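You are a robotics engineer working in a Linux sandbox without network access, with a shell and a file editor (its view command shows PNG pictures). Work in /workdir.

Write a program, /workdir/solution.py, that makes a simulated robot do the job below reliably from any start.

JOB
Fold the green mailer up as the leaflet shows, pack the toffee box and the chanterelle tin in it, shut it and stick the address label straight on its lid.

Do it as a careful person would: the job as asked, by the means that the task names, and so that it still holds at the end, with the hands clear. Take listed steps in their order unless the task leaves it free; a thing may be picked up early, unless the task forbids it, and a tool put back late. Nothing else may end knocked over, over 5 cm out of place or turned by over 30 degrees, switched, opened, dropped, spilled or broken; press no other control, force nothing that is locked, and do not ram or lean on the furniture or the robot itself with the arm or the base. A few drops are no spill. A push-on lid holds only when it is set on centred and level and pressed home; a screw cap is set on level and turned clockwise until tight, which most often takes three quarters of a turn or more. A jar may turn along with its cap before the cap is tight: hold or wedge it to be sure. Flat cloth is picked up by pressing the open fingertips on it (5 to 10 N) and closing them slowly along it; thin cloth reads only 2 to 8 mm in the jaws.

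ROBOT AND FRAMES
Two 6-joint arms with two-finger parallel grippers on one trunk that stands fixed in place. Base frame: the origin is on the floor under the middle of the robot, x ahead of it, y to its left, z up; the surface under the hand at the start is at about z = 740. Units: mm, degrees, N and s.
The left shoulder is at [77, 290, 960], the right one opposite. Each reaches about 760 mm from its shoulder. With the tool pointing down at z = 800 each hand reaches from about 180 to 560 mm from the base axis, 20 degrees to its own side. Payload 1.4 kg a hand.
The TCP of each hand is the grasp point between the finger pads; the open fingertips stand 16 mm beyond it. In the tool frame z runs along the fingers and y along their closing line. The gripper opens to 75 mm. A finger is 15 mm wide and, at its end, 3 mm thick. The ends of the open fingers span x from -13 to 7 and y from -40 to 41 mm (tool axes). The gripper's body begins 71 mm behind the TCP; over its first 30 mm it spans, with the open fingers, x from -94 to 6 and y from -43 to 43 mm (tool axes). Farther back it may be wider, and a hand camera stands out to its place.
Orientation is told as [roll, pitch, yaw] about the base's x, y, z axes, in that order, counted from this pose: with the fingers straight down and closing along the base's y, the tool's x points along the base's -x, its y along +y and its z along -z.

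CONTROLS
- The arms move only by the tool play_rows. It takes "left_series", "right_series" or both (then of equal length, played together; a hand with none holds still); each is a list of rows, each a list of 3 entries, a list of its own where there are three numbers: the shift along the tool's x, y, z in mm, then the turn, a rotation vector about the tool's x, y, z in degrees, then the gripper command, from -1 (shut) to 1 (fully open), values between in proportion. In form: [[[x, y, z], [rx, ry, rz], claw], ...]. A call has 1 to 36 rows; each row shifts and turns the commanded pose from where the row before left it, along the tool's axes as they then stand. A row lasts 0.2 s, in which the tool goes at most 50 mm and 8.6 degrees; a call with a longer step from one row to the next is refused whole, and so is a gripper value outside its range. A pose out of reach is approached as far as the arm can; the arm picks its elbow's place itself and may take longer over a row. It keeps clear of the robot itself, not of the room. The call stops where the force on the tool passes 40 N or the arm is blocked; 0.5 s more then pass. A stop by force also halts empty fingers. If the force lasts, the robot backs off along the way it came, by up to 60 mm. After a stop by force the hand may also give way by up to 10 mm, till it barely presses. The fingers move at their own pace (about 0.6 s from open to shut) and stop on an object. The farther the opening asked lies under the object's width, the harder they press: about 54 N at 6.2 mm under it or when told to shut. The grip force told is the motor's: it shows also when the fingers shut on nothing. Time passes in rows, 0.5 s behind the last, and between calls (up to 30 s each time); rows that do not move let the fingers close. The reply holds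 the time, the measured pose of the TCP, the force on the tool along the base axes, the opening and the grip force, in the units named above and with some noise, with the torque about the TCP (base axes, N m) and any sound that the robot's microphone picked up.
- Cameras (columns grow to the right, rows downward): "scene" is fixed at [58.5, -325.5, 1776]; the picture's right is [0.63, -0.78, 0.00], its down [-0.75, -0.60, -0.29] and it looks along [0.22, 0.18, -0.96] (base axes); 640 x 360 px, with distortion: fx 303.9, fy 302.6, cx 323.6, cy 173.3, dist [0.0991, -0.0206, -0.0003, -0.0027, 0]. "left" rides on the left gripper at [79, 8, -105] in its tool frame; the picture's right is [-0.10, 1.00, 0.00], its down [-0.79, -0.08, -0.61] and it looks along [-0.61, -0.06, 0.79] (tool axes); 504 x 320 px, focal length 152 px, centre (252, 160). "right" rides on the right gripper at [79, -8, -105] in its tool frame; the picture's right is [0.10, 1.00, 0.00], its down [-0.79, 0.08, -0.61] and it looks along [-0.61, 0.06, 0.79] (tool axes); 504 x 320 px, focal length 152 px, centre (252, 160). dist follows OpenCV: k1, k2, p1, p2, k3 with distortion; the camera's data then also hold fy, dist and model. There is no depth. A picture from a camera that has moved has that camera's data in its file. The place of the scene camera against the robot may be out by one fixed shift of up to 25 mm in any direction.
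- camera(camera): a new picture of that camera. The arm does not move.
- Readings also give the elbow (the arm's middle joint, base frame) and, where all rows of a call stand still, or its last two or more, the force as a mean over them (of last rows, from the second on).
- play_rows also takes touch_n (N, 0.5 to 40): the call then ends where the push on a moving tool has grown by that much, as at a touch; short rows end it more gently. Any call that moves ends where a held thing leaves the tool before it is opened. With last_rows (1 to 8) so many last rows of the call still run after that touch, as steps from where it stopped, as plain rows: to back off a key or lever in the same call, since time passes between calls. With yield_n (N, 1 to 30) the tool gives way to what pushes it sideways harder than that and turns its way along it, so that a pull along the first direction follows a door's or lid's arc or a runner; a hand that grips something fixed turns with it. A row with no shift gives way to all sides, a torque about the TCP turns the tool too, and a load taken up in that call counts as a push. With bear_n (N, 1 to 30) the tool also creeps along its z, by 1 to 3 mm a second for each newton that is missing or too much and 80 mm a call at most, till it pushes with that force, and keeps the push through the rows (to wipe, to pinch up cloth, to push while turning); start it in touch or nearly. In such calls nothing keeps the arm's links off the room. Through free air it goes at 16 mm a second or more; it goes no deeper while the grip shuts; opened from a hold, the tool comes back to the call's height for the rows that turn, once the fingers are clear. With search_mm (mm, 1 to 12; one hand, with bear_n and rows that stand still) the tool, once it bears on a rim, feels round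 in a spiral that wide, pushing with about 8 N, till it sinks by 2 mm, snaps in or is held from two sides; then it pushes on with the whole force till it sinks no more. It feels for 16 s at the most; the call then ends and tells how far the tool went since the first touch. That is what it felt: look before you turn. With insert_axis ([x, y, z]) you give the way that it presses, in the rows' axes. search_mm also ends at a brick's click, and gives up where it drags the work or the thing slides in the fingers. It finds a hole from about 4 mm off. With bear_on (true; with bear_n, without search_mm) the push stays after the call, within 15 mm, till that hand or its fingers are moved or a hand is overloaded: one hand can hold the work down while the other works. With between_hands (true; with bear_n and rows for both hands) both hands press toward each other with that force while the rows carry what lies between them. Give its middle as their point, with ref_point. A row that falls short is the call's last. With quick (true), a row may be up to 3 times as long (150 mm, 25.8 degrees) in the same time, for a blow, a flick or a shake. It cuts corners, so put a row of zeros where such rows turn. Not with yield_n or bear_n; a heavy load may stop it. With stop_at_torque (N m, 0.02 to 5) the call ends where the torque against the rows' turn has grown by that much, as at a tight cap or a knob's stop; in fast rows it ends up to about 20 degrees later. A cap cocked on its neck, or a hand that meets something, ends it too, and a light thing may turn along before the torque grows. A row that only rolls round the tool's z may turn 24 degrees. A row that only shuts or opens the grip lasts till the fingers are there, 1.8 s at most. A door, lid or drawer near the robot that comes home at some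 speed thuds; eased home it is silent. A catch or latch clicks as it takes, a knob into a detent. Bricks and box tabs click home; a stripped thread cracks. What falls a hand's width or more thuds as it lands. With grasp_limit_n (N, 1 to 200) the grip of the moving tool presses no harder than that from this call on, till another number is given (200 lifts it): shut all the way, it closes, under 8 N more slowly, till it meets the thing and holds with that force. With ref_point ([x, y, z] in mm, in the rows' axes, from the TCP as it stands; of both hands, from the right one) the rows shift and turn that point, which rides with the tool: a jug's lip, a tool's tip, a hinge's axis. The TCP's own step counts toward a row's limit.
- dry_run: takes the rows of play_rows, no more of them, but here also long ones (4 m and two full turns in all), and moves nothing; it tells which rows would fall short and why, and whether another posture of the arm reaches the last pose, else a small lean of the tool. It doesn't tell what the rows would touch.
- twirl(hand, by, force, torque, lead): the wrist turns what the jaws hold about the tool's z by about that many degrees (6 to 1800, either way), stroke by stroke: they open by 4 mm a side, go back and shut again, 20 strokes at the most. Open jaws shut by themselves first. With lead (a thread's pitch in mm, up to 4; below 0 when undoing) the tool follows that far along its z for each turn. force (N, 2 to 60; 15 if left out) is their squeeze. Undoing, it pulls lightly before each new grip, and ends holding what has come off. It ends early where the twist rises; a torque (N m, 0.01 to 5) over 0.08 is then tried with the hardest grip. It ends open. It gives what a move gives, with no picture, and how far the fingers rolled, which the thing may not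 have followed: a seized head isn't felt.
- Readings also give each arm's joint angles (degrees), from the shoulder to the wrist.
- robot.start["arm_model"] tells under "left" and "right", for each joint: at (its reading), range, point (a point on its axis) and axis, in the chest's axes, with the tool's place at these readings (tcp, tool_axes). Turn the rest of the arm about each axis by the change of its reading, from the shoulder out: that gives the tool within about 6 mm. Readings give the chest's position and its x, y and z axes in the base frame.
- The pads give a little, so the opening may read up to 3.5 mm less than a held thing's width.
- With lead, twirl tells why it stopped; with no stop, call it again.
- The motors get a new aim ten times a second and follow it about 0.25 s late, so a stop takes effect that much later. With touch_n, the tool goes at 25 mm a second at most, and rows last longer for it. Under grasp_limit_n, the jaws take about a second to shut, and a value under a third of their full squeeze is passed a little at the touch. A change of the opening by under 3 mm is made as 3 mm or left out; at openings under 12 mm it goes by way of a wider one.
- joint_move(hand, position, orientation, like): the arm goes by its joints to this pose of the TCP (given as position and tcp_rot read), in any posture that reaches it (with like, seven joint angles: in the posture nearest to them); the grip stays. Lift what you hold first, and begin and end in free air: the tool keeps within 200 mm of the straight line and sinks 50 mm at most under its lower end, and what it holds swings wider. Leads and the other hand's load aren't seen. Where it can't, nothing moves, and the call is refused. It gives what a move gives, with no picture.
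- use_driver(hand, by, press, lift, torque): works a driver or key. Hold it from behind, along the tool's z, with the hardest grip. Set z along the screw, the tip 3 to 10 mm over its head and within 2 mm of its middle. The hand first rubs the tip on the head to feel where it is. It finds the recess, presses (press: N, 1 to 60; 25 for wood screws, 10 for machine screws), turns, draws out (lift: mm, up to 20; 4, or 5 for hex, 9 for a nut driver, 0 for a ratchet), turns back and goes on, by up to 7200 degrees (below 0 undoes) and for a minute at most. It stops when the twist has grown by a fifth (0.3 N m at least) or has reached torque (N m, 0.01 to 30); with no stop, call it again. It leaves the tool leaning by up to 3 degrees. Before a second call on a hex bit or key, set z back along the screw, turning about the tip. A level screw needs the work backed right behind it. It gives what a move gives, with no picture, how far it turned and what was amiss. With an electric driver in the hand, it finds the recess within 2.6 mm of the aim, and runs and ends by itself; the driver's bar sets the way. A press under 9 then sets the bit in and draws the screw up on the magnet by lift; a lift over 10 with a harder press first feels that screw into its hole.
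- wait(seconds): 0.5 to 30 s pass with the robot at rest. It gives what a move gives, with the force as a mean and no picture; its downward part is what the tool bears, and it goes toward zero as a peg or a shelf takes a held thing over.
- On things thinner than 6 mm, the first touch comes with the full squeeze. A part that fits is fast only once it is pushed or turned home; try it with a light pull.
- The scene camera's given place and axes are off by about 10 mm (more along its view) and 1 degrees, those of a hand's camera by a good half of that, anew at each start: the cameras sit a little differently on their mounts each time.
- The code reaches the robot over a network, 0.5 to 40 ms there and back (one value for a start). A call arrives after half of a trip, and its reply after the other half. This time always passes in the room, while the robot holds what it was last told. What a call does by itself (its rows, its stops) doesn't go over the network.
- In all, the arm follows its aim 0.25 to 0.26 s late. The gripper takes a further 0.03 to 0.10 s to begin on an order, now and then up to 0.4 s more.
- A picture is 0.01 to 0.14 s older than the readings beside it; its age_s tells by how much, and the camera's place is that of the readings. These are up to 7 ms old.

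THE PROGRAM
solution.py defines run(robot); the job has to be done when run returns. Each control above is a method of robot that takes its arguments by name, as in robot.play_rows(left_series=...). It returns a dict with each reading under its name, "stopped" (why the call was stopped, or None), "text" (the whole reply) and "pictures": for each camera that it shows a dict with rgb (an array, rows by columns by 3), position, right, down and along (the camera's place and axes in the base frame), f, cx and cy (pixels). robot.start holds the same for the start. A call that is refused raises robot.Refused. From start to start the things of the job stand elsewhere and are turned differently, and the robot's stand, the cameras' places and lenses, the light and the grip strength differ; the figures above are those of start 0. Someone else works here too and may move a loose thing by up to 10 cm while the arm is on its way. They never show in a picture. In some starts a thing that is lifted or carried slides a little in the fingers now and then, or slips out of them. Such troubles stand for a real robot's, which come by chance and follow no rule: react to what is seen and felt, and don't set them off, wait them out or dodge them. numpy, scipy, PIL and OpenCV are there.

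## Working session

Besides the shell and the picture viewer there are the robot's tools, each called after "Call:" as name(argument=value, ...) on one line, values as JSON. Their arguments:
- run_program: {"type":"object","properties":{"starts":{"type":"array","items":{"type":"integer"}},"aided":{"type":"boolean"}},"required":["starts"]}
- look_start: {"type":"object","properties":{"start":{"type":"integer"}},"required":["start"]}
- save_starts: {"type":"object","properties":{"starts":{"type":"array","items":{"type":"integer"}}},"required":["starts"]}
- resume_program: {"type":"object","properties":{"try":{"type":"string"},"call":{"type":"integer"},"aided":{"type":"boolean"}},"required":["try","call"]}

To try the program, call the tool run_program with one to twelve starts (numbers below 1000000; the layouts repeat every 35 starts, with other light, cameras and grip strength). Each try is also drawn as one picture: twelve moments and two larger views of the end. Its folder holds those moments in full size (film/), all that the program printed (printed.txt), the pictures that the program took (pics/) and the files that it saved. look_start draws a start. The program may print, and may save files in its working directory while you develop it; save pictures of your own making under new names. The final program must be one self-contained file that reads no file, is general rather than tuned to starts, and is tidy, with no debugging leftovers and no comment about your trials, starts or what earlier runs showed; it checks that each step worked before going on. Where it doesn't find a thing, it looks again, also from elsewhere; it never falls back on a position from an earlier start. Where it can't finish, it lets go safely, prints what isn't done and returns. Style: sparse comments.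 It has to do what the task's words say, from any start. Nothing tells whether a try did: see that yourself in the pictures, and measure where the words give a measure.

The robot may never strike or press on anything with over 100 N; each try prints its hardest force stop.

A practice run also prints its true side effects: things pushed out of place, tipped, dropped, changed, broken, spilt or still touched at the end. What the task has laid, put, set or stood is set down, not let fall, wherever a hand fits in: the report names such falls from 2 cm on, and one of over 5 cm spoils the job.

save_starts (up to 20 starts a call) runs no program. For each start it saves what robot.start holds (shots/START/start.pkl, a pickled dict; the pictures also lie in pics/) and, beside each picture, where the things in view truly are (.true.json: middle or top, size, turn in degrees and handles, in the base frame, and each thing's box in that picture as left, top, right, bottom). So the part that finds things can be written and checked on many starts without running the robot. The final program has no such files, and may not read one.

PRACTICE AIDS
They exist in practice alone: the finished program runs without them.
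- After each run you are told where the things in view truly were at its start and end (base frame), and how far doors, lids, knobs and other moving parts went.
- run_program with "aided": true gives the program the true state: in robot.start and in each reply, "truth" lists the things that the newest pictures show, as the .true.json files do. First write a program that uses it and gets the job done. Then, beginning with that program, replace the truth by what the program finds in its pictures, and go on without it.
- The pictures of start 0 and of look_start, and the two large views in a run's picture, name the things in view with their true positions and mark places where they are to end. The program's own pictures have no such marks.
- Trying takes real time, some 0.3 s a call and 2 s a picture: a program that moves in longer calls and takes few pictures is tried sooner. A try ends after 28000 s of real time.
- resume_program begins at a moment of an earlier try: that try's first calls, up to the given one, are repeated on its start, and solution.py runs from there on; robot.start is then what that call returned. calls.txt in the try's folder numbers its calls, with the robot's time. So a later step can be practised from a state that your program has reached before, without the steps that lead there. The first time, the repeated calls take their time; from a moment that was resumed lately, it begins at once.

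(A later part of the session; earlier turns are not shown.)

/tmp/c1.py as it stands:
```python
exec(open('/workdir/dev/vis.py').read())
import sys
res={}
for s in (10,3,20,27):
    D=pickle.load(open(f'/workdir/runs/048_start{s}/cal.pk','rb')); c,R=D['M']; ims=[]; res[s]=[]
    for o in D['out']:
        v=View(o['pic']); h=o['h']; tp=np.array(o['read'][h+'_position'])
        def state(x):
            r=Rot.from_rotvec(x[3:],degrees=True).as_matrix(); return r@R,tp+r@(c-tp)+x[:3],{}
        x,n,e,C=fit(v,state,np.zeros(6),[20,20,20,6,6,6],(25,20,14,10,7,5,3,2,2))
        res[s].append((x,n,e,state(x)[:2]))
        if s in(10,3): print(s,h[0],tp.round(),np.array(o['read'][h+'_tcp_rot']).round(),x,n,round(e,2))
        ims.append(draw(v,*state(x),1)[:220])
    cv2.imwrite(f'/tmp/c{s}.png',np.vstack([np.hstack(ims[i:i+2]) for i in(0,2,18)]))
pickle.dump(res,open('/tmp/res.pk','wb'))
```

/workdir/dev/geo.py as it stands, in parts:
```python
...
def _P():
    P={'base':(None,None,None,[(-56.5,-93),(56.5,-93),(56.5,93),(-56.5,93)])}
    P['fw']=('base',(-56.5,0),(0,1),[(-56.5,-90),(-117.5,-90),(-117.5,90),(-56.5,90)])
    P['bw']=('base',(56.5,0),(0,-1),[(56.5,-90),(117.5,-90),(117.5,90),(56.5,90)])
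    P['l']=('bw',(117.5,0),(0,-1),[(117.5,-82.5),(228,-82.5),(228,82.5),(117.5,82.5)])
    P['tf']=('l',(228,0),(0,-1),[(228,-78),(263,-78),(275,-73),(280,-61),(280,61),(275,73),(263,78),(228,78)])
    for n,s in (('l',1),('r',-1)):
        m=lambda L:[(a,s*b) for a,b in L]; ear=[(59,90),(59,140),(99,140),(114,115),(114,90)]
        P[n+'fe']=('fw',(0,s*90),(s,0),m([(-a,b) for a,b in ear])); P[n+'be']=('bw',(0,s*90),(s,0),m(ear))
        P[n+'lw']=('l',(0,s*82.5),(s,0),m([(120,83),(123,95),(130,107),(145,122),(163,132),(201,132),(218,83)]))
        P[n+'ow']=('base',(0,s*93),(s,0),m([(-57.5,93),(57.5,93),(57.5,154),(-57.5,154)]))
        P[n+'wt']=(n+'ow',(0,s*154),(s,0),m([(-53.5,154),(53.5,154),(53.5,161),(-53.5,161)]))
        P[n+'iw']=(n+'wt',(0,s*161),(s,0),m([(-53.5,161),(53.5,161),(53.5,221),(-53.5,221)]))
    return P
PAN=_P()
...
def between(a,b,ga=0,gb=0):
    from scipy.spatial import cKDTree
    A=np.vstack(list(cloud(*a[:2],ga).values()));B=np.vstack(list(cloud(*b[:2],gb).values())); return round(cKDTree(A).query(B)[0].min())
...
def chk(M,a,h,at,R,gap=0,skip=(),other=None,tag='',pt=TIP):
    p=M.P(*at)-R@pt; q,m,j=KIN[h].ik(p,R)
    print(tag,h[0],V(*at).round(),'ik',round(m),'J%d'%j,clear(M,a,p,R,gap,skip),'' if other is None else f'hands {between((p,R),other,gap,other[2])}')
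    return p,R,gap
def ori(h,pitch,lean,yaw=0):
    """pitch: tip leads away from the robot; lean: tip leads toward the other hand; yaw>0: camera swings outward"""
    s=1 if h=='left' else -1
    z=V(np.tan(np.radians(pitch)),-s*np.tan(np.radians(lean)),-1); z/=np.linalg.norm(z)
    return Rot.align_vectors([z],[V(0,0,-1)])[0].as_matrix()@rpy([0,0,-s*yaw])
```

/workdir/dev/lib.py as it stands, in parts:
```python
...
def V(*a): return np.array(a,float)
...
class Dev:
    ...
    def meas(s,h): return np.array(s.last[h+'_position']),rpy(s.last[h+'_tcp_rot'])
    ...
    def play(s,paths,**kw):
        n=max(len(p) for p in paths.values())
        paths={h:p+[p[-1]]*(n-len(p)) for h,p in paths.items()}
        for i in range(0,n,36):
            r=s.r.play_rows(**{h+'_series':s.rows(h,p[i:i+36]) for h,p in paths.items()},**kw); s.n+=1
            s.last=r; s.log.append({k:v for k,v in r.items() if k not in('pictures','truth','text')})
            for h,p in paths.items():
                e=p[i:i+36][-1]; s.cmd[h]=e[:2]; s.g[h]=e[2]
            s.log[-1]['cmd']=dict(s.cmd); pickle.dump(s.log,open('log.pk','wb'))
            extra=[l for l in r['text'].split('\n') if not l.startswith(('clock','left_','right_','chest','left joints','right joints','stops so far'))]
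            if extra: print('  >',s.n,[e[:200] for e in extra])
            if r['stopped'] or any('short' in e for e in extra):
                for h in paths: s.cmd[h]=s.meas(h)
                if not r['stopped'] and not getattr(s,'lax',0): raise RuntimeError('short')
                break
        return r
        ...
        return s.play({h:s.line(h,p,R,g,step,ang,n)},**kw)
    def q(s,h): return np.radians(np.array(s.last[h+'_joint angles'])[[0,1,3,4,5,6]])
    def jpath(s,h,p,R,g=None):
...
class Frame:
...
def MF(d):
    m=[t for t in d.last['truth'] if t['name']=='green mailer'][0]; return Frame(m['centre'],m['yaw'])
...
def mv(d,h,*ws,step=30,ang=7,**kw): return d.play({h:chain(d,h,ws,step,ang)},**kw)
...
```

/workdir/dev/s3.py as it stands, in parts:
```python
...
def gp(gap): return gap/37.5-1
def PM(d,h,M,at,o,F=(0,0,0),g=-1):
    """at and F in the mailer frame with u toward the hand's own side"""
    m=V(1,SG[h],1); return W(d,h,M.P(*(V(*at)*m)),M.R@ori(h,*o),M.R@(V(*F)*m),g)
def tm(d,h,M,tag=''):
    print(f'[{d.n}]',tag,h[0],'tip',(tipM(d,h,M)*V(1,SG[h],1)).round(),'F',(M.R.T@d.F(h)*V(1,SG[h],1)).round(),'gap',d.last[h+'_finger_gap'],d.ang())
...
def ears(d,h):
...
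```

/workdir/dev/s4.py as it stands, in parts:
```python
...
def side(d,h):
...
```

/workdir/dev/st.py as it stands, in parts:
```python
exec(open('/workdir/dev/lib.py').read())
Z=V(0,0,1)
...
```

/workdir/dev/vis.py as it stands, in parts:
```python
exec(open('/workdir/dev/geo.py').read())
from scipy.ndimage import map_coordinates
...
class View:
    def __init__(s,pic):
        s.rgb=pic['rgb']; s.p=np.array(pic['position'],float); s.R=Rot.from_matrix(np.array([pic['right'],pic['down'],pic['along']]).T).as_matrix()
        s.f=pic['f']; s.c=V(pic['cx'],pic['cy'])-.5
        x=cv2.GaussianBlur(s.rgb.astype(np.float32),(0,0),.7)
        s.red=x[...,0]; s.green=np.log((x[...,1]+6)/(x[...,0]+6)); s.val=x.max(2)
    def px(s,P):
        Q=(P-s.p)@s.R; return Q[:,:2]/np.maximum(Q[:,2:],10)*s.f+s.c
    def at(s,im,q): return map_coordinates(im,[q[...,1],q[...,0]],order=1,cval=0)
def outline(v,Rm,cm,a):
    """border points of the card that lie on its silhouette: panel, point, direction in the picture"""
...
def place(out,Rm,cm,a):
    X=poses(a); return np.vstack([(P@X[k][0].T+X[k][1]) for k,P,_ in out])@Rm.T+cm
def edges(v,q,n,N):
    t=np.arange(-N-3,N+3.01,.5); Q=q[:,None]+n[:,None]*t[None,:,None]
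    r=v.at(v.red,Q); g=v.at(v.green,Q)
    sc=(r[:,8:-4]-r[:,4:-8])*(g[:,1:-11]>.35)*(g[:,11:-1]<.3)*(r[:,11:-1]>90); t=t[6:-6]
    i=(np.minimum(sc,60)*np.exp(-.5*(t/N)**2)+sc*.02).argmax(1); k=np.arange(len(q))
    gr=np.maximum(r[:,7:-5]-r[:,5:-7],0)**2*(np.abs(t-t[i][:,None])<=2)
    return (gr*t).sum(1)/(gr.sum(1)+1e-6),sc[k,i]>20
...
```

View /tmp/a.png

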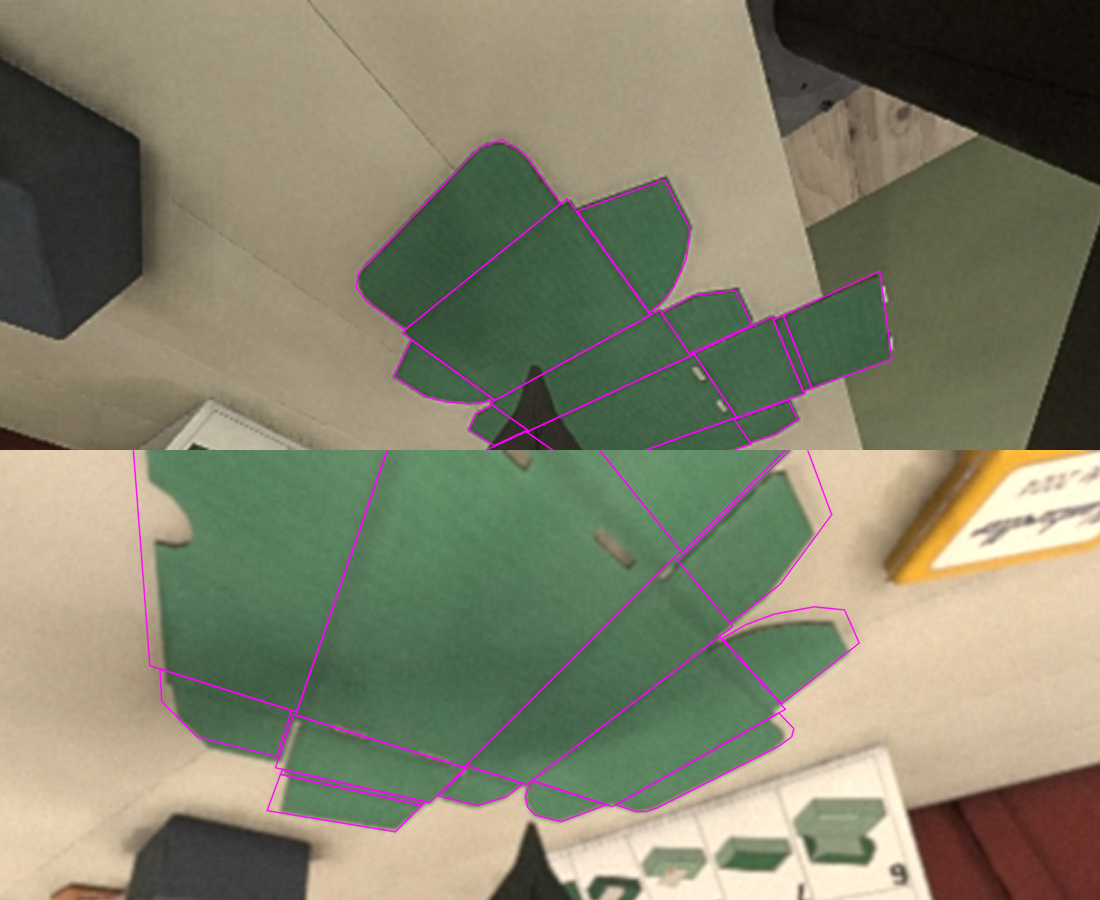

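```bash
cd /workdir; python3 - <<'E'
import re
s=open('dev/vis.py').read()
s=s.replace("s.val=x.max(2)\n","s.val=x.max(2)\n        s.green-=np.median(s.green[s.red>np.percentile(s.red,75)])\n")
s=s.replace("(g[:,1:-11]>.35)*(g[:,11:-1]<.3)*(r[:,11:-1]>90)","(g[:,1:-11]>.33)*(g[:,11:-1]<.3)*(r[:,11:-1]>80)")
open('dev/vis.py','w').write(s)
s=open('/tmp/c1.py').read().replace("if s in(10,3): print","if 0: print").replace("pickle.dump(res","for s in res: print(s,[r[1] for r in res[s]])\npickle.dump(res")
open('/tmp/c1.py','w').write(s)
E
python3 /tmp/c1.py
cat > /tmp/c3.py <<'E'
exec(open('/workdir/dev/vis.py').read())
from scipy.optimize import least_squares
res=pickle.load(open('/tmp/res.pk','rb'))
rv=lambda x:Rot.from_rotvec(x,degrees=True).as_matrix()
for s in res:
    D=pickle.load(open(f'/workdir/runs/048_start{s}/cal.pk','rb')); c,R=D['M']
    for h in('left','right'):
        k=Kin(D['start'],h); obs=[]
        for o,r in zip(D['out'],res[s]):
            if o['h']!=h or r[1]<25: continue
            v=View(o['pic']); Rm,cm=r[3]; out=outline(v,Rm,cm,{}); n=np.vstack([a[2] for a in out]); P=place(out,np.eye(3),0,{}); q=v.px(P@Rm.T+cm); d,ok=edges(v,q,n,2)
            tp,tR=np.array(o['read'][h+'_position']),rpy(o['read'][h+'_tcp_rot']); qq=np.radians(np.array(o['read'][h+'_joint angles'])[[0,1,3,4,5,6]])
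            p0,R0_,PP,A=k.fk(qq,True)
            tq=np.array([A[i]@np.cross(tp-tR[:,2]*90-PP[i],V(0,0,-1)) for i in range(6)])/300
            obs.append((v,tp,tR,tR.T@(v.p-tp),tR.T@v.R,PP,A,tq,P[ok],(q+n*d[:,None])[ok],n[ok]))
        def cam(x,o,mode):
            v,tp,tR,cp,cR,PP,A,tq=o[:8]; dq=np.radians(x[:6]+(x[12:18]*tq if mode&1 else 0))
            w=dq@A; p=tp+dq@np.cross(A,tp-PP); Rt=Rot.from_rotvec(w).as_matrix()@tR
            if mode&2: p=rv(x[21:24])@(p-V(0,0,960))+V(0,0,960)+x[18:21]; Rt=rv(x[21:24])@Rt
            return p,Rt,p+Rt@(cp+x[6:9]),Rt@rv(x[9:12])@cR
        sig=np.r_[[3]*6,[4]*3,[.6]*3,[1]*6,[2,2,2],[.5]*3]
        def f(x,mode):
            e=[]
            for o in obs:
                _,_,p,Rc=cam(x,o,mode); Q=(o[8]@R.T+c-p)@Rc; e.append(((Q[:,:2]/Q[:,2:]*o[0].f+o[0].c-o[9])*o[10]).sum(1))
            return np.r_[np.concatenate(e),2*x/sig]
        for mode in(0,1,3):
            r=least_squares(f,np.zeros(24),args=(mode,),loss='soft_l1'); x=r.x
            print(s,h[0],len(obs),mode,'rms %.2f'%np.sqrt(np.mean(r.fun[:-24]**2)),'dq',x[:6],'cam',x[6:9],x[9:12],*(('sag',x[12:18]) if mode else()),*((x[18:]) .round(1) if mode&2 else()))
        E=np.array([np.r_[cam(x,o,3)[0]-o[1],Rot.from_matrix(cam(x,o,3)[1]@o[2].T).as_rotvec(degrees=True)] for o in obs]); print('     tcp err mean',E.mean(0),'sd',E.std(0))
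E
time python3 /tmp/c3.py
```

```text
10 [106, 130, 134, 142, 134, 201, 175, 123, 125, 148, 180, 136, 118, 191, 147, 174, 188, 133, 156, 96, 159, 168, 107, 113, 110, 171, 152, 163, 105, 149, 183, 119, 181, 166, 156, 188]
3 [125, 142, 147, 176, 128, 189, 166, 142, 148, 161, 167, 146, 129, 201, 137, 138, 124, 177, 149, 176, 117, 175, 184, 48, 47, 123, 194, 144, 178, 108, 161, 182, 146, 165, 179, 168]
20 [116, 118, 141, 138, 183, 174, 121, 123, 171, 106, 175, 124, 144, 160, 120, 104, 152, 150, 144, 114, 136, 127, 182, 132, 128, 112, 116, 121, 128, 138, 145, 148, 99, 122, 158, 145]
27 [130, 152, 115, 164, 133, 131, 103, 152, 129, 121, 168, 96, 152, 136, 124, 92, 142, 96, 164, 211, 150, 187, 145, 134, 185, 166, 145, 124, 143, 141, 150, 171, 171, 138, 157, 151]
10 l 18 0 rms 0.96 dq [-0.3  0.3  0.4 -1.2 -0.2  1.8] cam [ 1.9 -0.3  0.8] [-0.2 -0.3  0.1]
10 l 18 1 rms 0.73 dq [-0.3 -1.4  0.9 -1.7 -0.1  2. ] cam [ 0.9 -0.3  2.8] [-0.2 -0.1  0. ] sag [ 0.   0.6  0.7 -0.3  0.5 -2. ]
10 l 18 3 rms 0.64 dq [ 0.   0.8 -0.4 -1.4 -0.1  2.1] cam [1.4 0.6 4.5] [-0.1  0.  -0. ] sag [ 0.   0.2  0.8  0.3  1.9 -1.1] -4.0 0.3 0.2 -0.1 -1.0 0.4
     tcp err mean [-1.4  0.7  1.1 -0.7 -0.3  2.1] sd [1.  1.1 1.1 0.4 0.5 0.2]
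10 r 18 0 rms 1.41 dq [ 0.3  0.4 -0.6  0.5  1.4 -0.8] cam [ 2.5 -1.9 -0.5] [-0.1  0.2 -0.1]
10 r 18 1 rms 1.28 dq [ 0.3  0.7 -0.9  0.5  1.4 -0.8] cam [ 2.2 -1.9 -0.4] [-0.1  0.1 -0.1] sag [ 0.  -0.2  0.3  1.2 -1.5  0.1]
10 r 18 3 rms 0.70 dq [ 0.6  0.7  0.6 -0.4  1.2 -0.6] cam [ 2.2 -1.2 -2.3] [-0.1  0.4  0. ] sag [0.  0.5 0.2 0.4 1.  1.2] 3.8 -1.9 -1.0 0.3 -1.6 0.2
     tcp err mean [ 2.4 -0.8 -3.1 -1.5 -0.7  1. ] sd [0.7 1.5 1.6 0.2 0.3 0.3]
3 l 18 0 rms 1.15 dq [-0.3  0.5 -0.2 -0.7 -1.1 -1. ] cam [-7.6 -0.6 -2.3] [-0.3 -0.8  0.1]
3 l 18 1 rms 0.88 dq [-0.3 -1.5  0.5 -1.4 -0.9 -1. ] cam [-9.4 -0.3 -0.3] [-0.2 -0.4 -0. ] sag [ 0.   0.7  0.8 -0.7  0.1 -1.4]
3 l 18 3 rms 0.67 dq [ 0.7  1.3 -0.5 -1.2 -1.  -0.6] cam [-9.6  0.1 -0.7] [-0.2 -0.2 -0. ] sag [-0.   0.4  0.7 -0.3  2.3  0.1] -0.9 1.8 -2.0 -0.5 -1.9 0.7
     tcp err mean [-0.9 -0.4  0.1 -0.7 -1.3 -0.8] sd [1.  0.8 1.3 0.3 0.3 0.2]
3 r 18 0 rms 1.62 dq [-0.2 -1.8  2.7 -3.9 -0.9  5.2] cam [14.8 -2.6 -7.6] [ 0.1 -1.1 -0.1]
3 r 18 1 rms 1.00 dq [-0.2 -5.4  5.  -4.9 -0.8  5.6] cam [11.4 -1.8 -8.9] [ 0.  -0.3 -0.3] sag [ 0.   2.2 -1.1 -1.2  1.8  3.1]
3 r 18 3 rms 0.66 dq [ 0.2 -1.5  0.9 -3.9 -0.6  4.9] cam [ 9.  -1.6 -6.4] [-0.2  0.   0.3] sag [-0.   0.8 -0.1  0.2  0.7  1. ] -10.7 -1.0 -0.3 -0.1 -0.4 -0.7
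     tcp err mean [-3.4  3.8  4.6  2.7 -2.  -4.6] sd [2.5 2.8 3.8 1.3 1.3 0.7]
20 l 18 0 rms 1.32 dq [-1.2  0.9 -1.5  3.5 -0.4  1.3] cam [0.2 0.3 4.7] [-0.4 -0.5 -0.1]
20 l 18 1 rms 1.09 dq [-0.8  1.9 -2.8  3.4 -0.   1.6] cam [-0.   1.5  2.9] [-0.4 -0.7  0.1] sag [ 0.  -0.6  1.4  0.6 -1.8 -2.9]
20 l 18 3 rms 0.62 dq [-0.7 -0.5  0.5  3.1 -0.2  2.1] cam [ 1.9 -0.2  1.9] [-0.6 -0.6  0. ] sag [-0.   0.7 -0.4  1.   1.7 -0.1] 8.2 0.5 -2.9 -0.1 -0.7 -0.4
     tcp err mean [-0.5  5.8 -3.3  0.8  3.4  2. ] sd [1.7 2.4 2.6 0.6 0.7 0.2]
20 r 18 0 rms 2.47 dq [-0.6  1.  -1.9  3.1  0.9  0.3] cam [5.2 1.  7.3] [-0.3 -0.4 -0.3]
20 r 18 1 rms 1.83 dq [-0.6 -0.5 -2.3  3.2  0.5 -0.5] cam [ 3.3  0.3 12.7] [0.1 0.5 0.3] sag [ 0.   0.1  1.4  4.9  2.9 -8.7]
20 r 18 3 rms 0.67 dq [-0.5  1.3  0.4  1.6  0.5  0.6] cam [ 2.4 -0.5  4.6] [-0.3  0.2  0.1] sag [0.  0.1 0.4 1.  2.  0. ] 5.1 -2.8 -1.3 0.1 -1.8 0.9
     tcp err mean [ 2.  -5.7 -2.4 -1.9  1.3 -0.3] sd [1.2 2.9 2.8 0.6 0.6 0.1]
27 l 18 0 rms 1.00 dq [ 0.3  0.5 -0.4 -0.4  0.6 -0.1] cam [-3.3 -7.6 -0.2] [-0.1 -0.   0. ]
27 l 18 1 rms 0.83 dq [ 0.3 -1.5  0.3 -0.6  0.6  0. ] cam [-3.9 -7.1  3.4] [0.1 0.4 0. ] sag [-0.   0.7  0.2  1.2  2.1  0. ]
27 l 18 3 rms 0.78 dq [ 0.5 -0.1 -0.4 -0.2  0.6  0.1] cam [-4.5 -7.   1.6] [0.1 0.5 0. ] sag [0.  0.6 0.1 1.2 2.3 0.4] -1.5 0.7 -3.9 -0.3 -1.0 0.2
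     tcp err mean [ 0.5 -0.6  0.1  0.3 -1.1  0. ] sd [0.8 0.7 0.6 0.2 0.2 0.2]
27 r 18 0 rms 1.22 dq [-1.7  1.8 -2.4  3.9 -2.2  3.3] cam [ 3.3 -7.3 -3.7] [-0.1 -0.3 -5.3]
27 r 18 1 rms 1.06 dq [-1.7  2.  -3.   3.9 -2.5 -0.3] cam [ 4.6 -0.1 -1.8] [ 0.2 -0.2 -1.8] sag [ 0.  -0.5  0.9  1.5  0.9  0.2]
27 r 18 3 rms 0.63 dq [-2.5  0.2  0.2  2.4 -2.6 -1.3] cam [ 5.6  3.6 -3.8] [ 0.2 -0.3 -0.5] sag [0.  0.3 0.1 1.  2.3 0.3] 2.5 -0.2 0.1 -0.0 -0.3 1.4
     tcp err mean [ 2.1 -6.6 -3.2  0.1  2.9  0.8] sd [1.4 2.3 3.5 1.  0.4 0.4]
real	0m12.393s
user	0m22.133s
sys	0m0.152s
```

```bash
cd /workdir; cat > /tmp/c4.py <<'E'
exec(open('/workdir/dev/vis.py').read())
res=pickle.load(open('/tmp/res.pk','rb'))
S=4; vv,uu=np.meshgrid(np.arange(-130,292,1/S),np.arange(-5,235,1/S),indexing='ij')
acc=np.zeros(vv.shape+(3,));wt=np.zeros(vv.shape)
for s in res:
    D=pickle.load(open(f'/workdir/runs/048_start{s}/cal.pk','rb'))
    for o,r in zip(D['out'],res[s]):
        if r[1]<100: continue
        v=View(o['pic']);Rm,cm=r[3]; tab=np.median(v.rgb[v.red>np.percentile(v.red,75)],axis=0); im=v.rgb/tab*200
        for sg in(1,-1):
            P=np.stack([vv,uu*sg,vv*0+3],-1)@Rm.T+cm; Q=(P-v.p)@v.R; q=(Q[...,:2]/np.maximum(Q[...,2:],10)*v.f+v.c).astype(np.float32)
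            dist=np.linalg.norm(P-v.p,axis=-1); w=(Q[...,2]>20)*((v.p[2]-743)/dist)**6/dist**4*1e8
            bad=cv2.dilate(((im.max(2)<75)&(v.green<.3)).astype(np.uint8),np.ones((5,5)))
            w*=cv2.remap((1-bad).astype(np.float32),q[...,0],q[...,1],1)>.99
            acc+=cv2.remap(im.astype(np.float32),q[...,0],q[...,1],1)*w[...,None];wt+=w
im=np.clip(acc/(wt[...,None]+1e-12),0,255).astype(np.uint8)[:,:,::-1].copy()
np.save('/tmp/avg.npy',im)
for k in PAN:
    P=np.array(PAN[k][3],float); cv2.polylines(im,[(np.c_[P[:,1]+5,P[:,0]+130]*S*16).astype(np.int32)],True,(255,0,255),1,cv2.LINE_AA,4)
cv2.imwrite('/tmp/a.png',cv2.resize(im.transpose(1,0,2),None,fx=.8,fy=.8,interpolation=cv2.INTER_AREA))
E
python3 /tmp/c4.py
```

```text
(no output)
```

View /tmp/a.png

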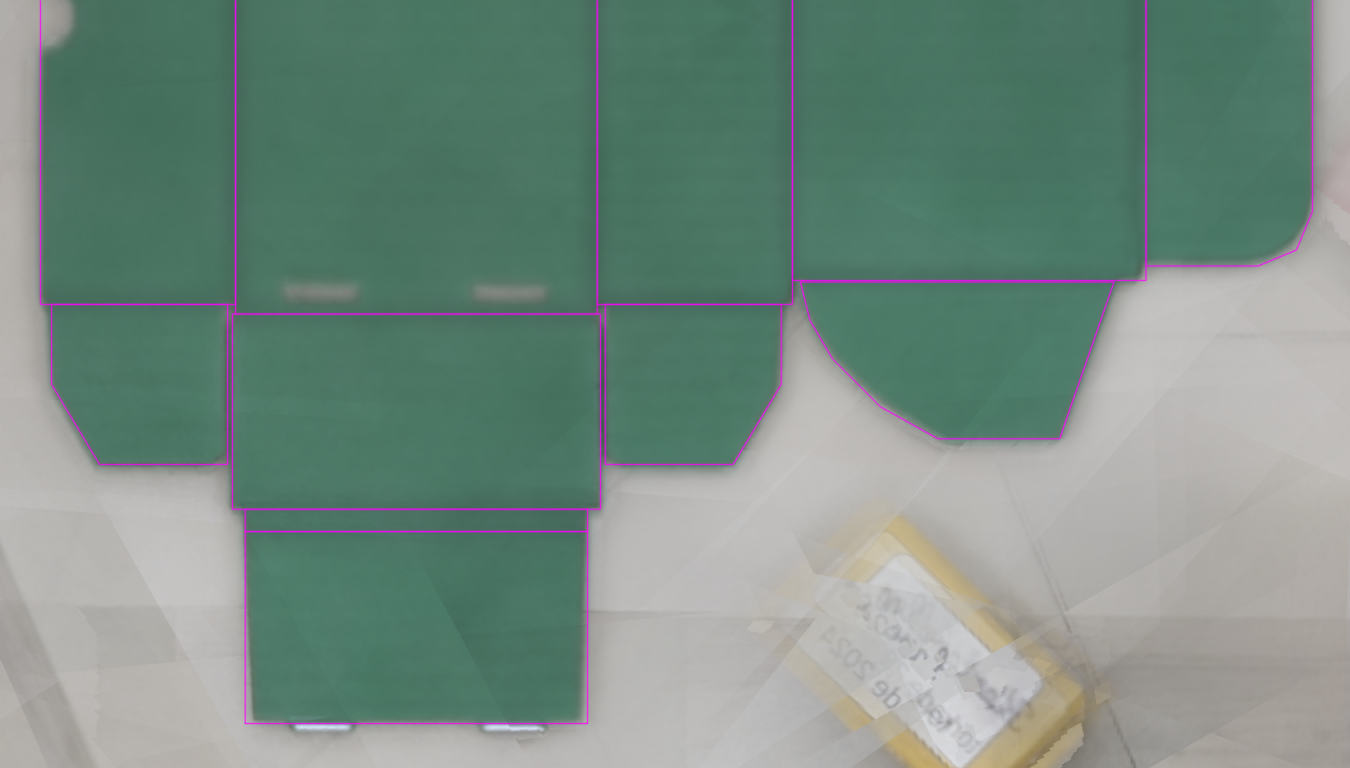

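```bash
cd /workdir; python3 - <<'E'
s=open('dev/geo.py').read()
s=s.replace("[(228,-78),(263,-78),(275,-73),(280,-61),(280,61),(275,73),(263,78),(228,78)]","[(228,-78),(262,-78),(271,-75.5),(277.5,-69),(280,-60),(280,60),(277.5,69),(271,75.5),(262,78),(228,78)]")
s=s.replace("ear=[(59,90),(59,140),(99,140),(114,115),(114,90)]","ear=[(59,90),(59,140.5),(99.5,140.5),(114.5,115.5),(114.5,90)]")
s=s.replace("[(120,83),(123,95),(130,107),(145,122),(163,132),(201,132),(218,83)]","[(119.5,82.5),(122.5,96),(129.5,108),(144,122.5),(163,133),(201.5,133),(218.5,82.5)]")
s=s.replace("[(-53.5,161),(53.5,161),(53.5,221),(-53.5,221)]","[(-53.5,161),(53.5,161),(51.5,220.5),(-51.5,220.5)]").replace("57.5,","57,")
open('dev/geo.py','w').write(s)
E
python3 /tmp/c1.py >/dev/null
cat > /tmp/c5.py <<'E'
exec(open('/workdir/dev/vis.py').read())
from scipy.optimize import least_squares
from scipy.sparse import lil_matrix
res=pickle.load(open('/tmp/res.pk','rb'))
rv=lambda x:Rot.from_rotvec(x,degrees=True).as_matrix()
OB=[]
for si,s in enumerate(res):
    D=pickle.load(open(f'/workdir/runs/048_start{s}/cal.pk','rb')); c,R=D['M']
    for hi,h in enumerate(('left','right')):
        k=Kin(D['start'],h)
        for o,r in zip(D['out'],res[s]):
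            if o['h']!=h or r[1]<80: continue
            v=View(o['pic']); Rm,cm=r[3]; out=outline(v,Rm,cm,{}); n=np.vstack([a[2] for a in out]); P=place(out,np.eye(3),0,{}); q=v.px(P@Rm.T+cm); d,ok=edges(v,q,n,2); ok&=abs(d)<1.5
            tp,tR=np.array(o['read'][h+'_position']),rpy(o['read'][h+'_tcp_rot']); qq=np.radians(np.array(o['read'][h+'_joint angles'])[[0,1,3,4,5,6]])
            p0,R0_,PP,A=k.fk(qq,True)
            lev=lambda X:np.array([A[i]@np.cross(X-PP[i],V(0,0,-1)) for i in range(6)])
            g=lev(tp+tR@V(-30,0,-90)); w=lev(PP[4]); e=lev(PP[2])
            OB.append(dict(si=si,hi=hi,c=c,R=R,f=v.f,cc=v.c,tp=tp,tR=tR,cp=tR.T@(v.p-tp),cR=tR.T@v.R,PP=PP,A=A,g=g,w=w,e=e,P=P[ok],q=(q+n*d[:,None])[ok],n=n[ok],own=np.sqrt(np.mean(d[ok]**2)),fk=p0-tp,qq=qq))
pickle.dump(OB,open('/tmp/ob.pk','wb'))
print(len(OB),'own rms',np.mean([o['own'] for o in OB]),'fk err',np.abs([o['fk'] for o in OB]).max(0))
k=Kin(D['start'],'left'); print(k.P,k.A,k.p,np.degrees(k.lim),sep='\n')
E
python3 /tmp/c5.py
cat > /tmp/c6.py <<'E'
exec(open('/workdir/dev/vis.py').read())
from scipy.optimize import least_squares
OB=pickle.load(open('/tmp/ob.pk','rb')); rv=lambda x:Rot.from_rotvec(x,degrees=True).as_matrix()
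np.set_printoptions(precision=2)
NS=4; NG=20
def un(x): return x[:NG],x[NG:NG+NS*6].reshape(NS,6),x[NG+NS*6:].reshape(NS,2,-1)
def cam(G,S,H,o):
    g,w,e=o['g'],o['w'],o['e']
    sag=V(0,G[0]*g[1]+G[1]*w[1]+G[2]*e[1],G[3]*g[2]+G[4]*w[2],G[5]*g[3],G[6]*g[4],G[7]*g[5])/300+V(0,0,0,G[8],G[9],G[10])*np.tanh(g/10)
    dq=np.radians(H[:6]+sag*(1+H[12])); p=o['tp']+dq@np.cross(o['A'],o['tp']-o['PP']); Rt=o['tR']
    for i in range(5,-1,-1): Rt=Rot.from_rotvec(dq[i]*o['A'][i]).as_matrix()@Rt
    return p,Rt,p+Rt@(o['cp']+H[6:9]),Rt@rv(H[9:12])@o['cR']
def one(x,o):
    G,S,H=un(x); S=S[o['si']]; H=H[o['si'],o['hi']]; _,_,p,Rc=cam(G,S,H,o)
    Q=((o['P']*V(1+G[14]/100,1+G[14]/100,1))@(rv(V(S[4],S[5],S[2]))@o['R']).T+o['c']+V(S[0],S[1],S[3])-p)@Rc; u=Q[:,:2]/Q[:,2:]; u=u*(1+(G[11]+H[13])/100+G[12]/100*(u*u).sum(1,keepdims=True))
    return ((u*o['f']+o['cc']-o['q'])*o['n']).sum(1)+G[13]
for name,sg,ss,sh in (('joint',[3]*8+[1e-3]*3+[1e-3]*2+[1,1e-3],[1,1,.6,1e-3,1e-3,1e-3],[1e-3,1e-3]),('+back,f',[3]*8+[1]*3+[2]*2+[1,1e-3],[1,1,.6,1e-3,1e-3,1e-3],[1e-3,1e-3]),('+stand',[3]*8+[1]*3+[2]*2+[1,1e-3],[1,1,.6,5,1,1],[1e-3,1e-3]),('+fs',[3]*8+[1]*3+[2]*2+[1,1],[1,1,.6,5,1,1],[.5,2])):
    sig=np.r_[sg,[1e-3]*(NG-len(sg)),ss*NS,([3]*6+[5]*3+[.6]*3+sh)*(2*NS)]
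    r=least_squares(lambda x:np.r_[np.concatenate([one(x,o) for o in OB]),2*x/sig],np.zeros(len(sig)),x_scale=sig,max_nfev=6); G,S,H=un(r.x)
    print(name,'rms %.2f'%np.sqrt(np.mean(r.fun[:-len(sig)]**2)),G[:15]); print(S); 
print(H.reshape(8,-1))
E
time python3 /tmp/c6.py
```

```text
142 own rms 0.4035393473561122 fk err [0.7 0.6 0.7]
[[  60.   299.9  919.2]
 [  79.4  294.8  960.1]
 [ 129.4  281.8 1219. ]
 [ 372.5  218.7 1196. ]
 [ 410.8  208.7 1122.1]
 [ 372.6  218.8 1086.7]]
[[ 0.   0.  -1. ]
 [ 0.3  1.   0. ]
 [ 0.3  1.   0. ]
 [ 0.3  1.   0. ]
 [ 1.  -0.3  0. ]
 [-0.  -0.   1. ]]
[328.8 219.2 955.7]
[[-148.  173.]
 [ -88.  118.]
 [   2.  175.]
 [ -88.   88.]
 [   2.  178.]
 [-118.  118.]]
joint rms 0.71 [ 1.   -1.74  1.7   0.37  0.99  0.28  1.3   1.99  0.    0.    0.   -0.   -0.   -0.29  0.  ]
[[ -4.93  -5.31  -0.93  -0.     0.     0.  ]
 [  7.77   7.87   1.09  -0.    -0.     0.  ]
 [-16.54  -1.52  -0.51   0.     0.     0.  ]
 [ -6.41  -7.73  -0.99   0.     0.     0.  ]]
+back,f rms 0.70 [ 0.63 -1.35  1.64  1.18  0.09 -0.37  0.6   0.03  0.04  0.07  0.07 -0.38 -0.14 -0.26  0.  ]
[[ -4.59  -5.03  -0.91  -0.     0.     0.  ]
 [  8.16   8.15   1.1   -0.    -0.     0.  ]
 [-16.26  -1.2   -0.49   0.     0.     0.  ]
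 [ -6.15  -7.71  -1.     0.     0.     0.  ]]
+stand rms 0.58 [-0.22  1.13 -0.26  1.16 -1.5   0.54  1.72 -1.41  0.04  0.08  0.11 -0.1  -0.15 -0.33  0.  ]
[[ -4.82  -5.34  -0.95  -6.71   0.12   1.23]
 [  7.18   7.64   1.09  -7.98  -0.11   1.43]
 [-15.49  -0.11  -0.27  -4.04   0.29   1.21]
 [ -5.84  -7.34  -0.96  -1.33   0.09   0.55]]
+fs rms 0.67 [-0.49  0.91 -0.08  1.68 -1.92  0.1   0.87 -1.16  0.09  0.11  0.04  0.01 -0.07 -0.46  0.83]
[[ -2.79  -4.48  -0.92  -8.42   0.15   1.09]
 [  8.5    7.02   1.04  -9.    -0.14   1.34]
 [-13.57  -0.15  -0.19  -5.57   0.29   1.12]
 [ -3.13  -7.14  -0.93  -2.94   0.06   0.39]]
[[ 0.44  0.01  0.89 -1.3  -0.09  1.94  1.83  1.13  3.49  0.08  0.02 -0.1   0.37  0.41]
 [-0.25  0.48  0.75 -0.34  1.08 -0.62  1.61 -1.6  -0.63 -0.08  0.48 -0.05 -0.31 -0.52]
 [-1.55  0.68  0.16 -1.04 -1.11 -0.96 -9.28  1.1   0.25  0.07 -0.29 -0.07  0.09  0.09]
 [ 0.39  1.51 -0.22 -3.79 -0.57  4.91  8.69 -1.77 -9.7  -0.21  0.09  0.17 -1.13 -0.11]
 [-0.18  0.63 -0.03  3.21 -0.11  1.74  1.98  0.31 -0.83 -0.43 -0.56 -0.2  -0.12  0.59]
 [-0.02 -0.23  0.98  1.79  0.49  0.44  2.2  -0.79  5.15 -0.39  0.21  0.02  0.06 -0.06]
 [ 1.15 -0.04  0.02 -0.4   0.63  0.12 -4.19 -7.14  1.4   0.04  0.28  0.17 -0.19 -0.25]
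 [-2.    0.32 -0.2   3.08 -2.37 -1.66  4.96  3.91 -3.94  0.06 -0.31 -0.15  0.05 -0.13]]
real	1m22.266s
user	1m29.945s
sys	0m0.623s
```

```bash
cd /workdir
cat > /tmp/k.py <<'E'
exec(open('/workdir/dev/geo.py').read())
M=Frame((440,-50),-90); a=dict(fw=90,bw=88,l=-39,lfe=90,lbe=90,low=90,lwt=88,liw=92)
for u,z,o in((45,29,(0,40,90)),(40,29,(0,35,90)),(35,32,(0,35,90)),(40,32,(0,30,90)),(40,35,(0,40,90))):
    H=chk(M,a,'left',(-56.5,u,z),ori('left',*o),3,('fw',),tag=str(o)); chk(M,a,'left',(-56.5,u,z),ori('left',*o),30,('fw',))
    for at,oo in(((-27,-66,13),(30,45,0)),((27,-66,13),(30,45,0)),((0,-89,20),(30,0,0))):
        R=ori('right',*oo); print('   ',between(H,(M.P(*at)-R@TIP,R),3,0 if oo[1] else 74))
for o in((30,0,0),(20,15,0)):
    H=chk(M,a,'left',(0,89.5,35),ori('left',*o),9,('low','liw','lwt','lfe','lbe'),tag=str(o))
    for at,oo in(((-27,-66,13),(30,45,0)),((27,-66,13),(30,45,0)),((0,-89,20),(30,0,0))):
        R=ori('right',*oo); print('   ',between(H,(M.P(*at)-R@TIP,R),3,0 if oo[1] else 74))
E
python3 /tmp/k.py
```

```text
(0, 40, 90) l [-56.  45.  29.] ik 56 J5 {'fing:lfe': 8, 'fing:low': 8, 'fing:lwt': 3, 'fing:liw': 3} 
 l [-56.  45.  29.] ik 56 J5 {'fing:lfe': 8, 'fing:low': 8, 'fing:lwt': 3, 'fing:liw': 3} 
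    109
    112
    62
(0, 35, 90) l [-56.  40.  29.] ik 61 J5 {'fing:lwt': 11, 'fing:liw': 11} 
 l [-56.  40.  29.] ik 61 J5 {'fing:lwt': 11, 'fing:liw': 11} 
    96
    97
    48
(0, 35, 90) l [-56.  35.  32.] ik 61 J5 {} 
 l [-56.  35.  32.] ik 61 J5 {} 
    93
    94
    44
(0, 30, 90) l [-56.  40.  32.] ik 65 J5 {} 
 l [-56.  40.  32.] ik 65 J5 {} 
    88
    89
    38
(0, 40, 90) l [-56.  40.  35.] ik 56 J5 {'fing:lwt': 10, 'fing:liw': 10} 
 l [-56.  40.  35.] ik 56 J5 {'fing:lwt': 10, 'fing:liw': 10} 
    105
    110
    59
(30, 0, 0) l [ 0. 90. 35.] ik 70 J5 {} 
    125
    124
    69
(20, 15, 0) l [ 0. 90. 35.] ik 71 J4 {} 
    147
    145
    90
```

```bash
cd /workdir; python3 - <<'E'
s=open('dev/lib.py').read()
s=s.replace("                for h in paths: s.cmd[h]=s.meas(h)\n","                for h in s.cmd:\n                    if h in paths or f'({h} hand)' in r['text']: s.cmd[h]=s.meas(h)\n")
open('dev/lib.py','w').write(s)
E
cat > solution.py <<'E'
exec(open('/workdir/dev/s4.py').read())
def run(robot):
    d=Dev(robot); d.n=90; d.g={'left':-1,'right':-1}
    M=MF(d); h='left'; H='right'
    o=(30,0,0)
    mv(d,H,(d.cmd[H][0]+V(0,0,25),d.cmd[H][1],-1),step=50) if 0 else None
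    mv(d,H,(*d.cmd[H][:2],gp(36))); mv(d,H,PM(d,H,M,(-60,90,105),(0,40,90),g=gp(36)),step=15); d.cmd[H]=d.meas(H); M=MF(d); tm(d,H,M)
    d.play({H:d.jpath(H,*PM(d,H,M,(0,190,90),(10,45,0)))})
    mv(d,h,PM(d,h,M,(-10,89.5,85),o,g=gp(45))); mv(d,h,PM(d,h,M,(0,89.5,30),o,g=gp(45)),step=15)
    mv(d,h,PM(d,h,M,(0,89.5,30),o)); tm(d,h,M); mv(d,h,PM(d,h,M,(0,89.5,30),(30,-3,0),(0,0,-6))); tm(d,h,M)
    ears(d,H); side(d,H)
E
```

```text
(no output)
```

Call:
resume_program(try="046_start10", call=90, aided=true)

```text
start 10: the program ran to its end; ended at 275 s after 41 calls; force stops 0; side effects: parcel left side is still touched; parcel left inner is still touched; picture: runs/049_start10/film.png
truly, at the start (base frame, mm): green mailer middle [448.0, 16.0, 741.0], turned -179.0 degrees; toffee box middle [595.0, 214.0, 749.0], turned -37.0 degrees; green mailer inside top [448.0, 12.0, 743.0], turned -179.0 degrees; chanterelle tin middle [458.0, 313.0, 749.0], turned -46.0 degrees; address label middle [569.0, -438.0, 815.0], turned -77.0 degrees; green mailer right back ear middle [334.0, -70.0, 741.0], turned to 0.0 degrees (shut 90.0, open 0.0); green mailer right lid wing middle [345.0, -158.0, 741.0], turned to 0.0 degrees (shut 90.0, open 0.0); green mailer right outer wall middle [324.0, 15.0, 741.0], turned to -0.0 degrees (shut 90.0, open 0.0); green mailer right wall top middle [290.0, 15.0, 741.0], turned to -0.0 degrees (shut 90.0, open 0.0); green mailer right inner wall middle [256.0, 14.0, 741.0], turned to -0.0 degrees (shut 90.0, open 0.0); green mailer back wall middle [448.0, -71.0, 741.0], turned to -0.0 degrees (shut 90.0, open 0.0); green mailer lid middle [449.0, -156.0, 741.0], turned to -0.0 degrees (shut 90.0,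 open 0.0); green mailer right front ear middle [332.0, 101.0, 741.0], turned to -0.0 degrees (shut 90.0, open 0.0); green mailer tuck flap middle [450.0, -238.0, 741.0], turned to -0.0 degrees (shut 90.0, open 0.0); green mailer front wall middle [447.0, 103.0, 741.0], turned to 0.0 degrees (shut 90.0, open 0.0); green mailer left lid wing middle [554.0, -156.0, 741.0], turned to 0.0 degrees (shut 90.0, open 0.0)
truly, at the end (base frame, mm): green mailer middle [444.0, -56.0, 742.0], turned -87.0 degrees; toffee box middle [595.0, 214.0, 749.0], turned -37.0 degrees; green mailer inside top [448.0, -56.0, 743.0], turned -87.0 degrees; chanterelle tin middle [458.0, 313.0, 749.0], turned -46.0 degrees; address label middle [569.0, -438.0, 815.0], turned -77.0 degrees; green mailer left inner wall middle [440.0, 30.0, 773.0], turned to 91.8 degrees (shut 90.0, open 0.0); green mailer left outer wall middle [440.0, 37.0, 772.0], turned to 90.0 degrees (shut 90.0, open 0.0); green mailer left wall top middle [440.0, 33.0, 803.0], turned to 88.7 degrees (shut 90.0, open 0.0); green mailer left front ear middle [408.0, 32.0, 771.0], turned to 89.6 degrees (shut 90.0, open 0.0); green mailer right wall top middle [449.0, -147.0, 803.0], turned to 80.1 degrees (shut 90.0, open 0.0); green mailer right inner wall middle [448.0, -143.0, 774.0], turned to 99.1 degrees (shut 90.0, open 0.0); green mailer right outer wall middle [449.0, -150.0, 772.0], turned to 89.6 degrees (shut 90.0, open 0.0); green mailer right front ear middle [417.0, -148.0, 771.0], turned to 89.5 degrees (shut 90.0, open 0.0); green mailer front wall middle [387.0, -59.0, 772.0], turned to 89.1 degrees (shut 90.0, open 0.0); green mailer back wall middle [502.0, -54.0, 772.0], turned to 88.2 degrees (shut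 90.0, open 0.0); green mailer right lid wing middle [544.0, -156.0, 844.0], turned to -1.0 degrees (shut 90.0, open 0.0)
truly, parts that move: green mailer right back ear turns from 90 (shut) to 0 (open) degrees: 0 at the start, -71 to 0 on the way, -67.4 at the end; green mailer right lid wing turns from 90 (shut) to 0 (open) degrees: 0 at the start, -1.1 to 0.2 on the way, -1 at the end; green mailer right outer wall turns from 90 (shut) to 0 (open) degrees: -0 at the start, -0 to 90.1 on the way, 89.6 at the end; green mailer right wall top turns from 90 (shut) to 0 (open) degrees: -0 at the start, -0 to 98.4 on the way, 80.1 at the end; green mailer right inner wall turns from 90 (shut) to 0 (open) degrees: -0 at the start, -0 to 100.6 on the way, 99.1 at the end; green mailer back wall turns from 90 (shut) to 0 (open) degrees: -0 at the start, -0 to 88.2 on the way, 88.2 at the end; green mailer lid turns from 90 (shut) to 0 (open) degrees: -0 at the start, -0 to -0 on the way, -0 at the end; green mailer right front ear turns from 90 (shut) to 0 (open) degrees: -0 at the start, -0.5 to 138.2 on the way, 89.5 at the end
e=90 lfe=90 liw=92 low=90 lwt=89 rbe=-41 rfe=138 rwt=1
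[107] off r tip [ -0. 150.  50.] F [-0. -1. -2.] gap 0.0 M[443, -56, 741] -88 t0 fw=90 lbe=90 lfe=90 liw=92 low=90 lwt=89 rbe=-41 rfe=81 rwt=1
MARK sideright 108
[110] roll l tip [-1. 92. 31.] F [ 4. -5. -2.] gap 8.7 M[441, -56, 748] -88 t4 bw=88 fw=90 lbe=90 lfe=90 liw=92 low=90 lwt=89 rwt=1
[111] under r tip [  0. 211.   4.] F [ 2.  3. -1.] gap 0.0 M[442, -53, 747] -88 t3 bw=88 fw=90 lbe=90 lfe=90 liw=92 low=90 lwt=89 row=1 rwt=1
[113] 45 r tip [ -1. 172.  69.] F [ 3.  2. -1.] gap 0.0 M[443, -52, 742] -88 t0 bw=88 fw=89 lbe=90 lfe=90 liw=91 low=90 lwt=89 rfe=81 riw=12 row=28 rwt=23
[114] 90 r tip [ -2.  96. 105.] F [ 5.  3. -2.] gap 0.0 M[443, -52, 742] -88 t0 fw=89 lbe=90 lfe=90 liw=91 low=90 lwt=89 rfe=89 riw=7 rlw=-1 row=81 rwt=16
MARK rollright 115
[116] 45 r tip [ 1. 97. 88.] F [-3.  2.  3.] gap 74.2 M[443, -52, 742] -88 t0 fw=89 lbe=90 lfe=90 liw=91 low=90 lwt=89 rfe=89 riw=13 rlw=-1 row=89 rwt=39
[117] 100 r tip [-3. 87. 57.] F [0. 0. 4.] gap 74.2 M[443, -52, 742] -88 t0 fw=89 lbe=90 lfe=90 liw=91 low=90 lwt=89 rbe=-62 rfe=89 riw=11 row=87 rwt=96
[118]  r tip [-2. 89. 20.] F [ 3. -2.  1.] gap 74.4 M[443, -53, 741] -88 t0 fw=89 lbe=90 lfe=90 liw=91 low=90 lwt=89 rbe=-64 rfe=89 riw=45 row=89 rwt=98
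MARK pressright 119
  > 120 ['stopped in row 1 (right hand): the held thing left the tool; the commanded pose is now the measured one']
[120]  r tip [-0. 81. 21.] F [0. 0. 2.] gap 23.6 M[443, -56, 742] -88 t0 fw=89 lbe=90 lfe=90 liw=92 low=90 lwt=89 rbe=-68 rfe=89 riw=67 row=89 rwt=95
  > 121 ['stopped in row 1 (right hand): the held thing left the tool; the commanded pose is now the measured one']
[121]  r tip [ 0. 88. 20.] F [-0.  2.  1.] gap 18.5 M[444, -55, 741] -87 t0 fw=89 lbe=90 lfe=90 liw=92 low=90 lwt=89 rbe=-68 rfe=90 riw=100 row=90 rwt=79
[122]  r tip [ 1. 88. 20.] F [ 3. -2. -2.] gap 14.5 M[444, -55, 742] -87 t0 fw=89 lbe=90 lfe=90 liw=92 low=90 lwt=89 rbe=-68 rfe=90 riw=100 row=90 rwt=80
  > 123 ['heard: click, click']
[123]  r tip [ 0. 88. 20.] F [ 3. -1. -0.] gap 8.5 M[444, -56, 742] -87 t0 fw=89 lbe=90 lfe=90 liw=92 low=90 lwt=89 rbe=-71 rfe=90 riw=101 row=90 rwt=80
[127] off r tip [-9. 90. 84.] F [ 1. -2. -2.] gap 0.0 M[444, -56, 742] -87 t0 bw=88 fw=89 lbe=90 lfe=90 liw=92 low=90 lwt=89 rfe=90 riw=99 row=90 rwt=80
[130]  r tip [-10.  90.  96.] F [-2.  1. -2.] gap 0.0 M[444, -56, 742] -87 t0 bw=88 fw=89 lbe=90 lfe=90 liw=92 low=90 lwt=89 rfe=90 riw=99 row=90 rwt=80
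MARK doneright 131
```

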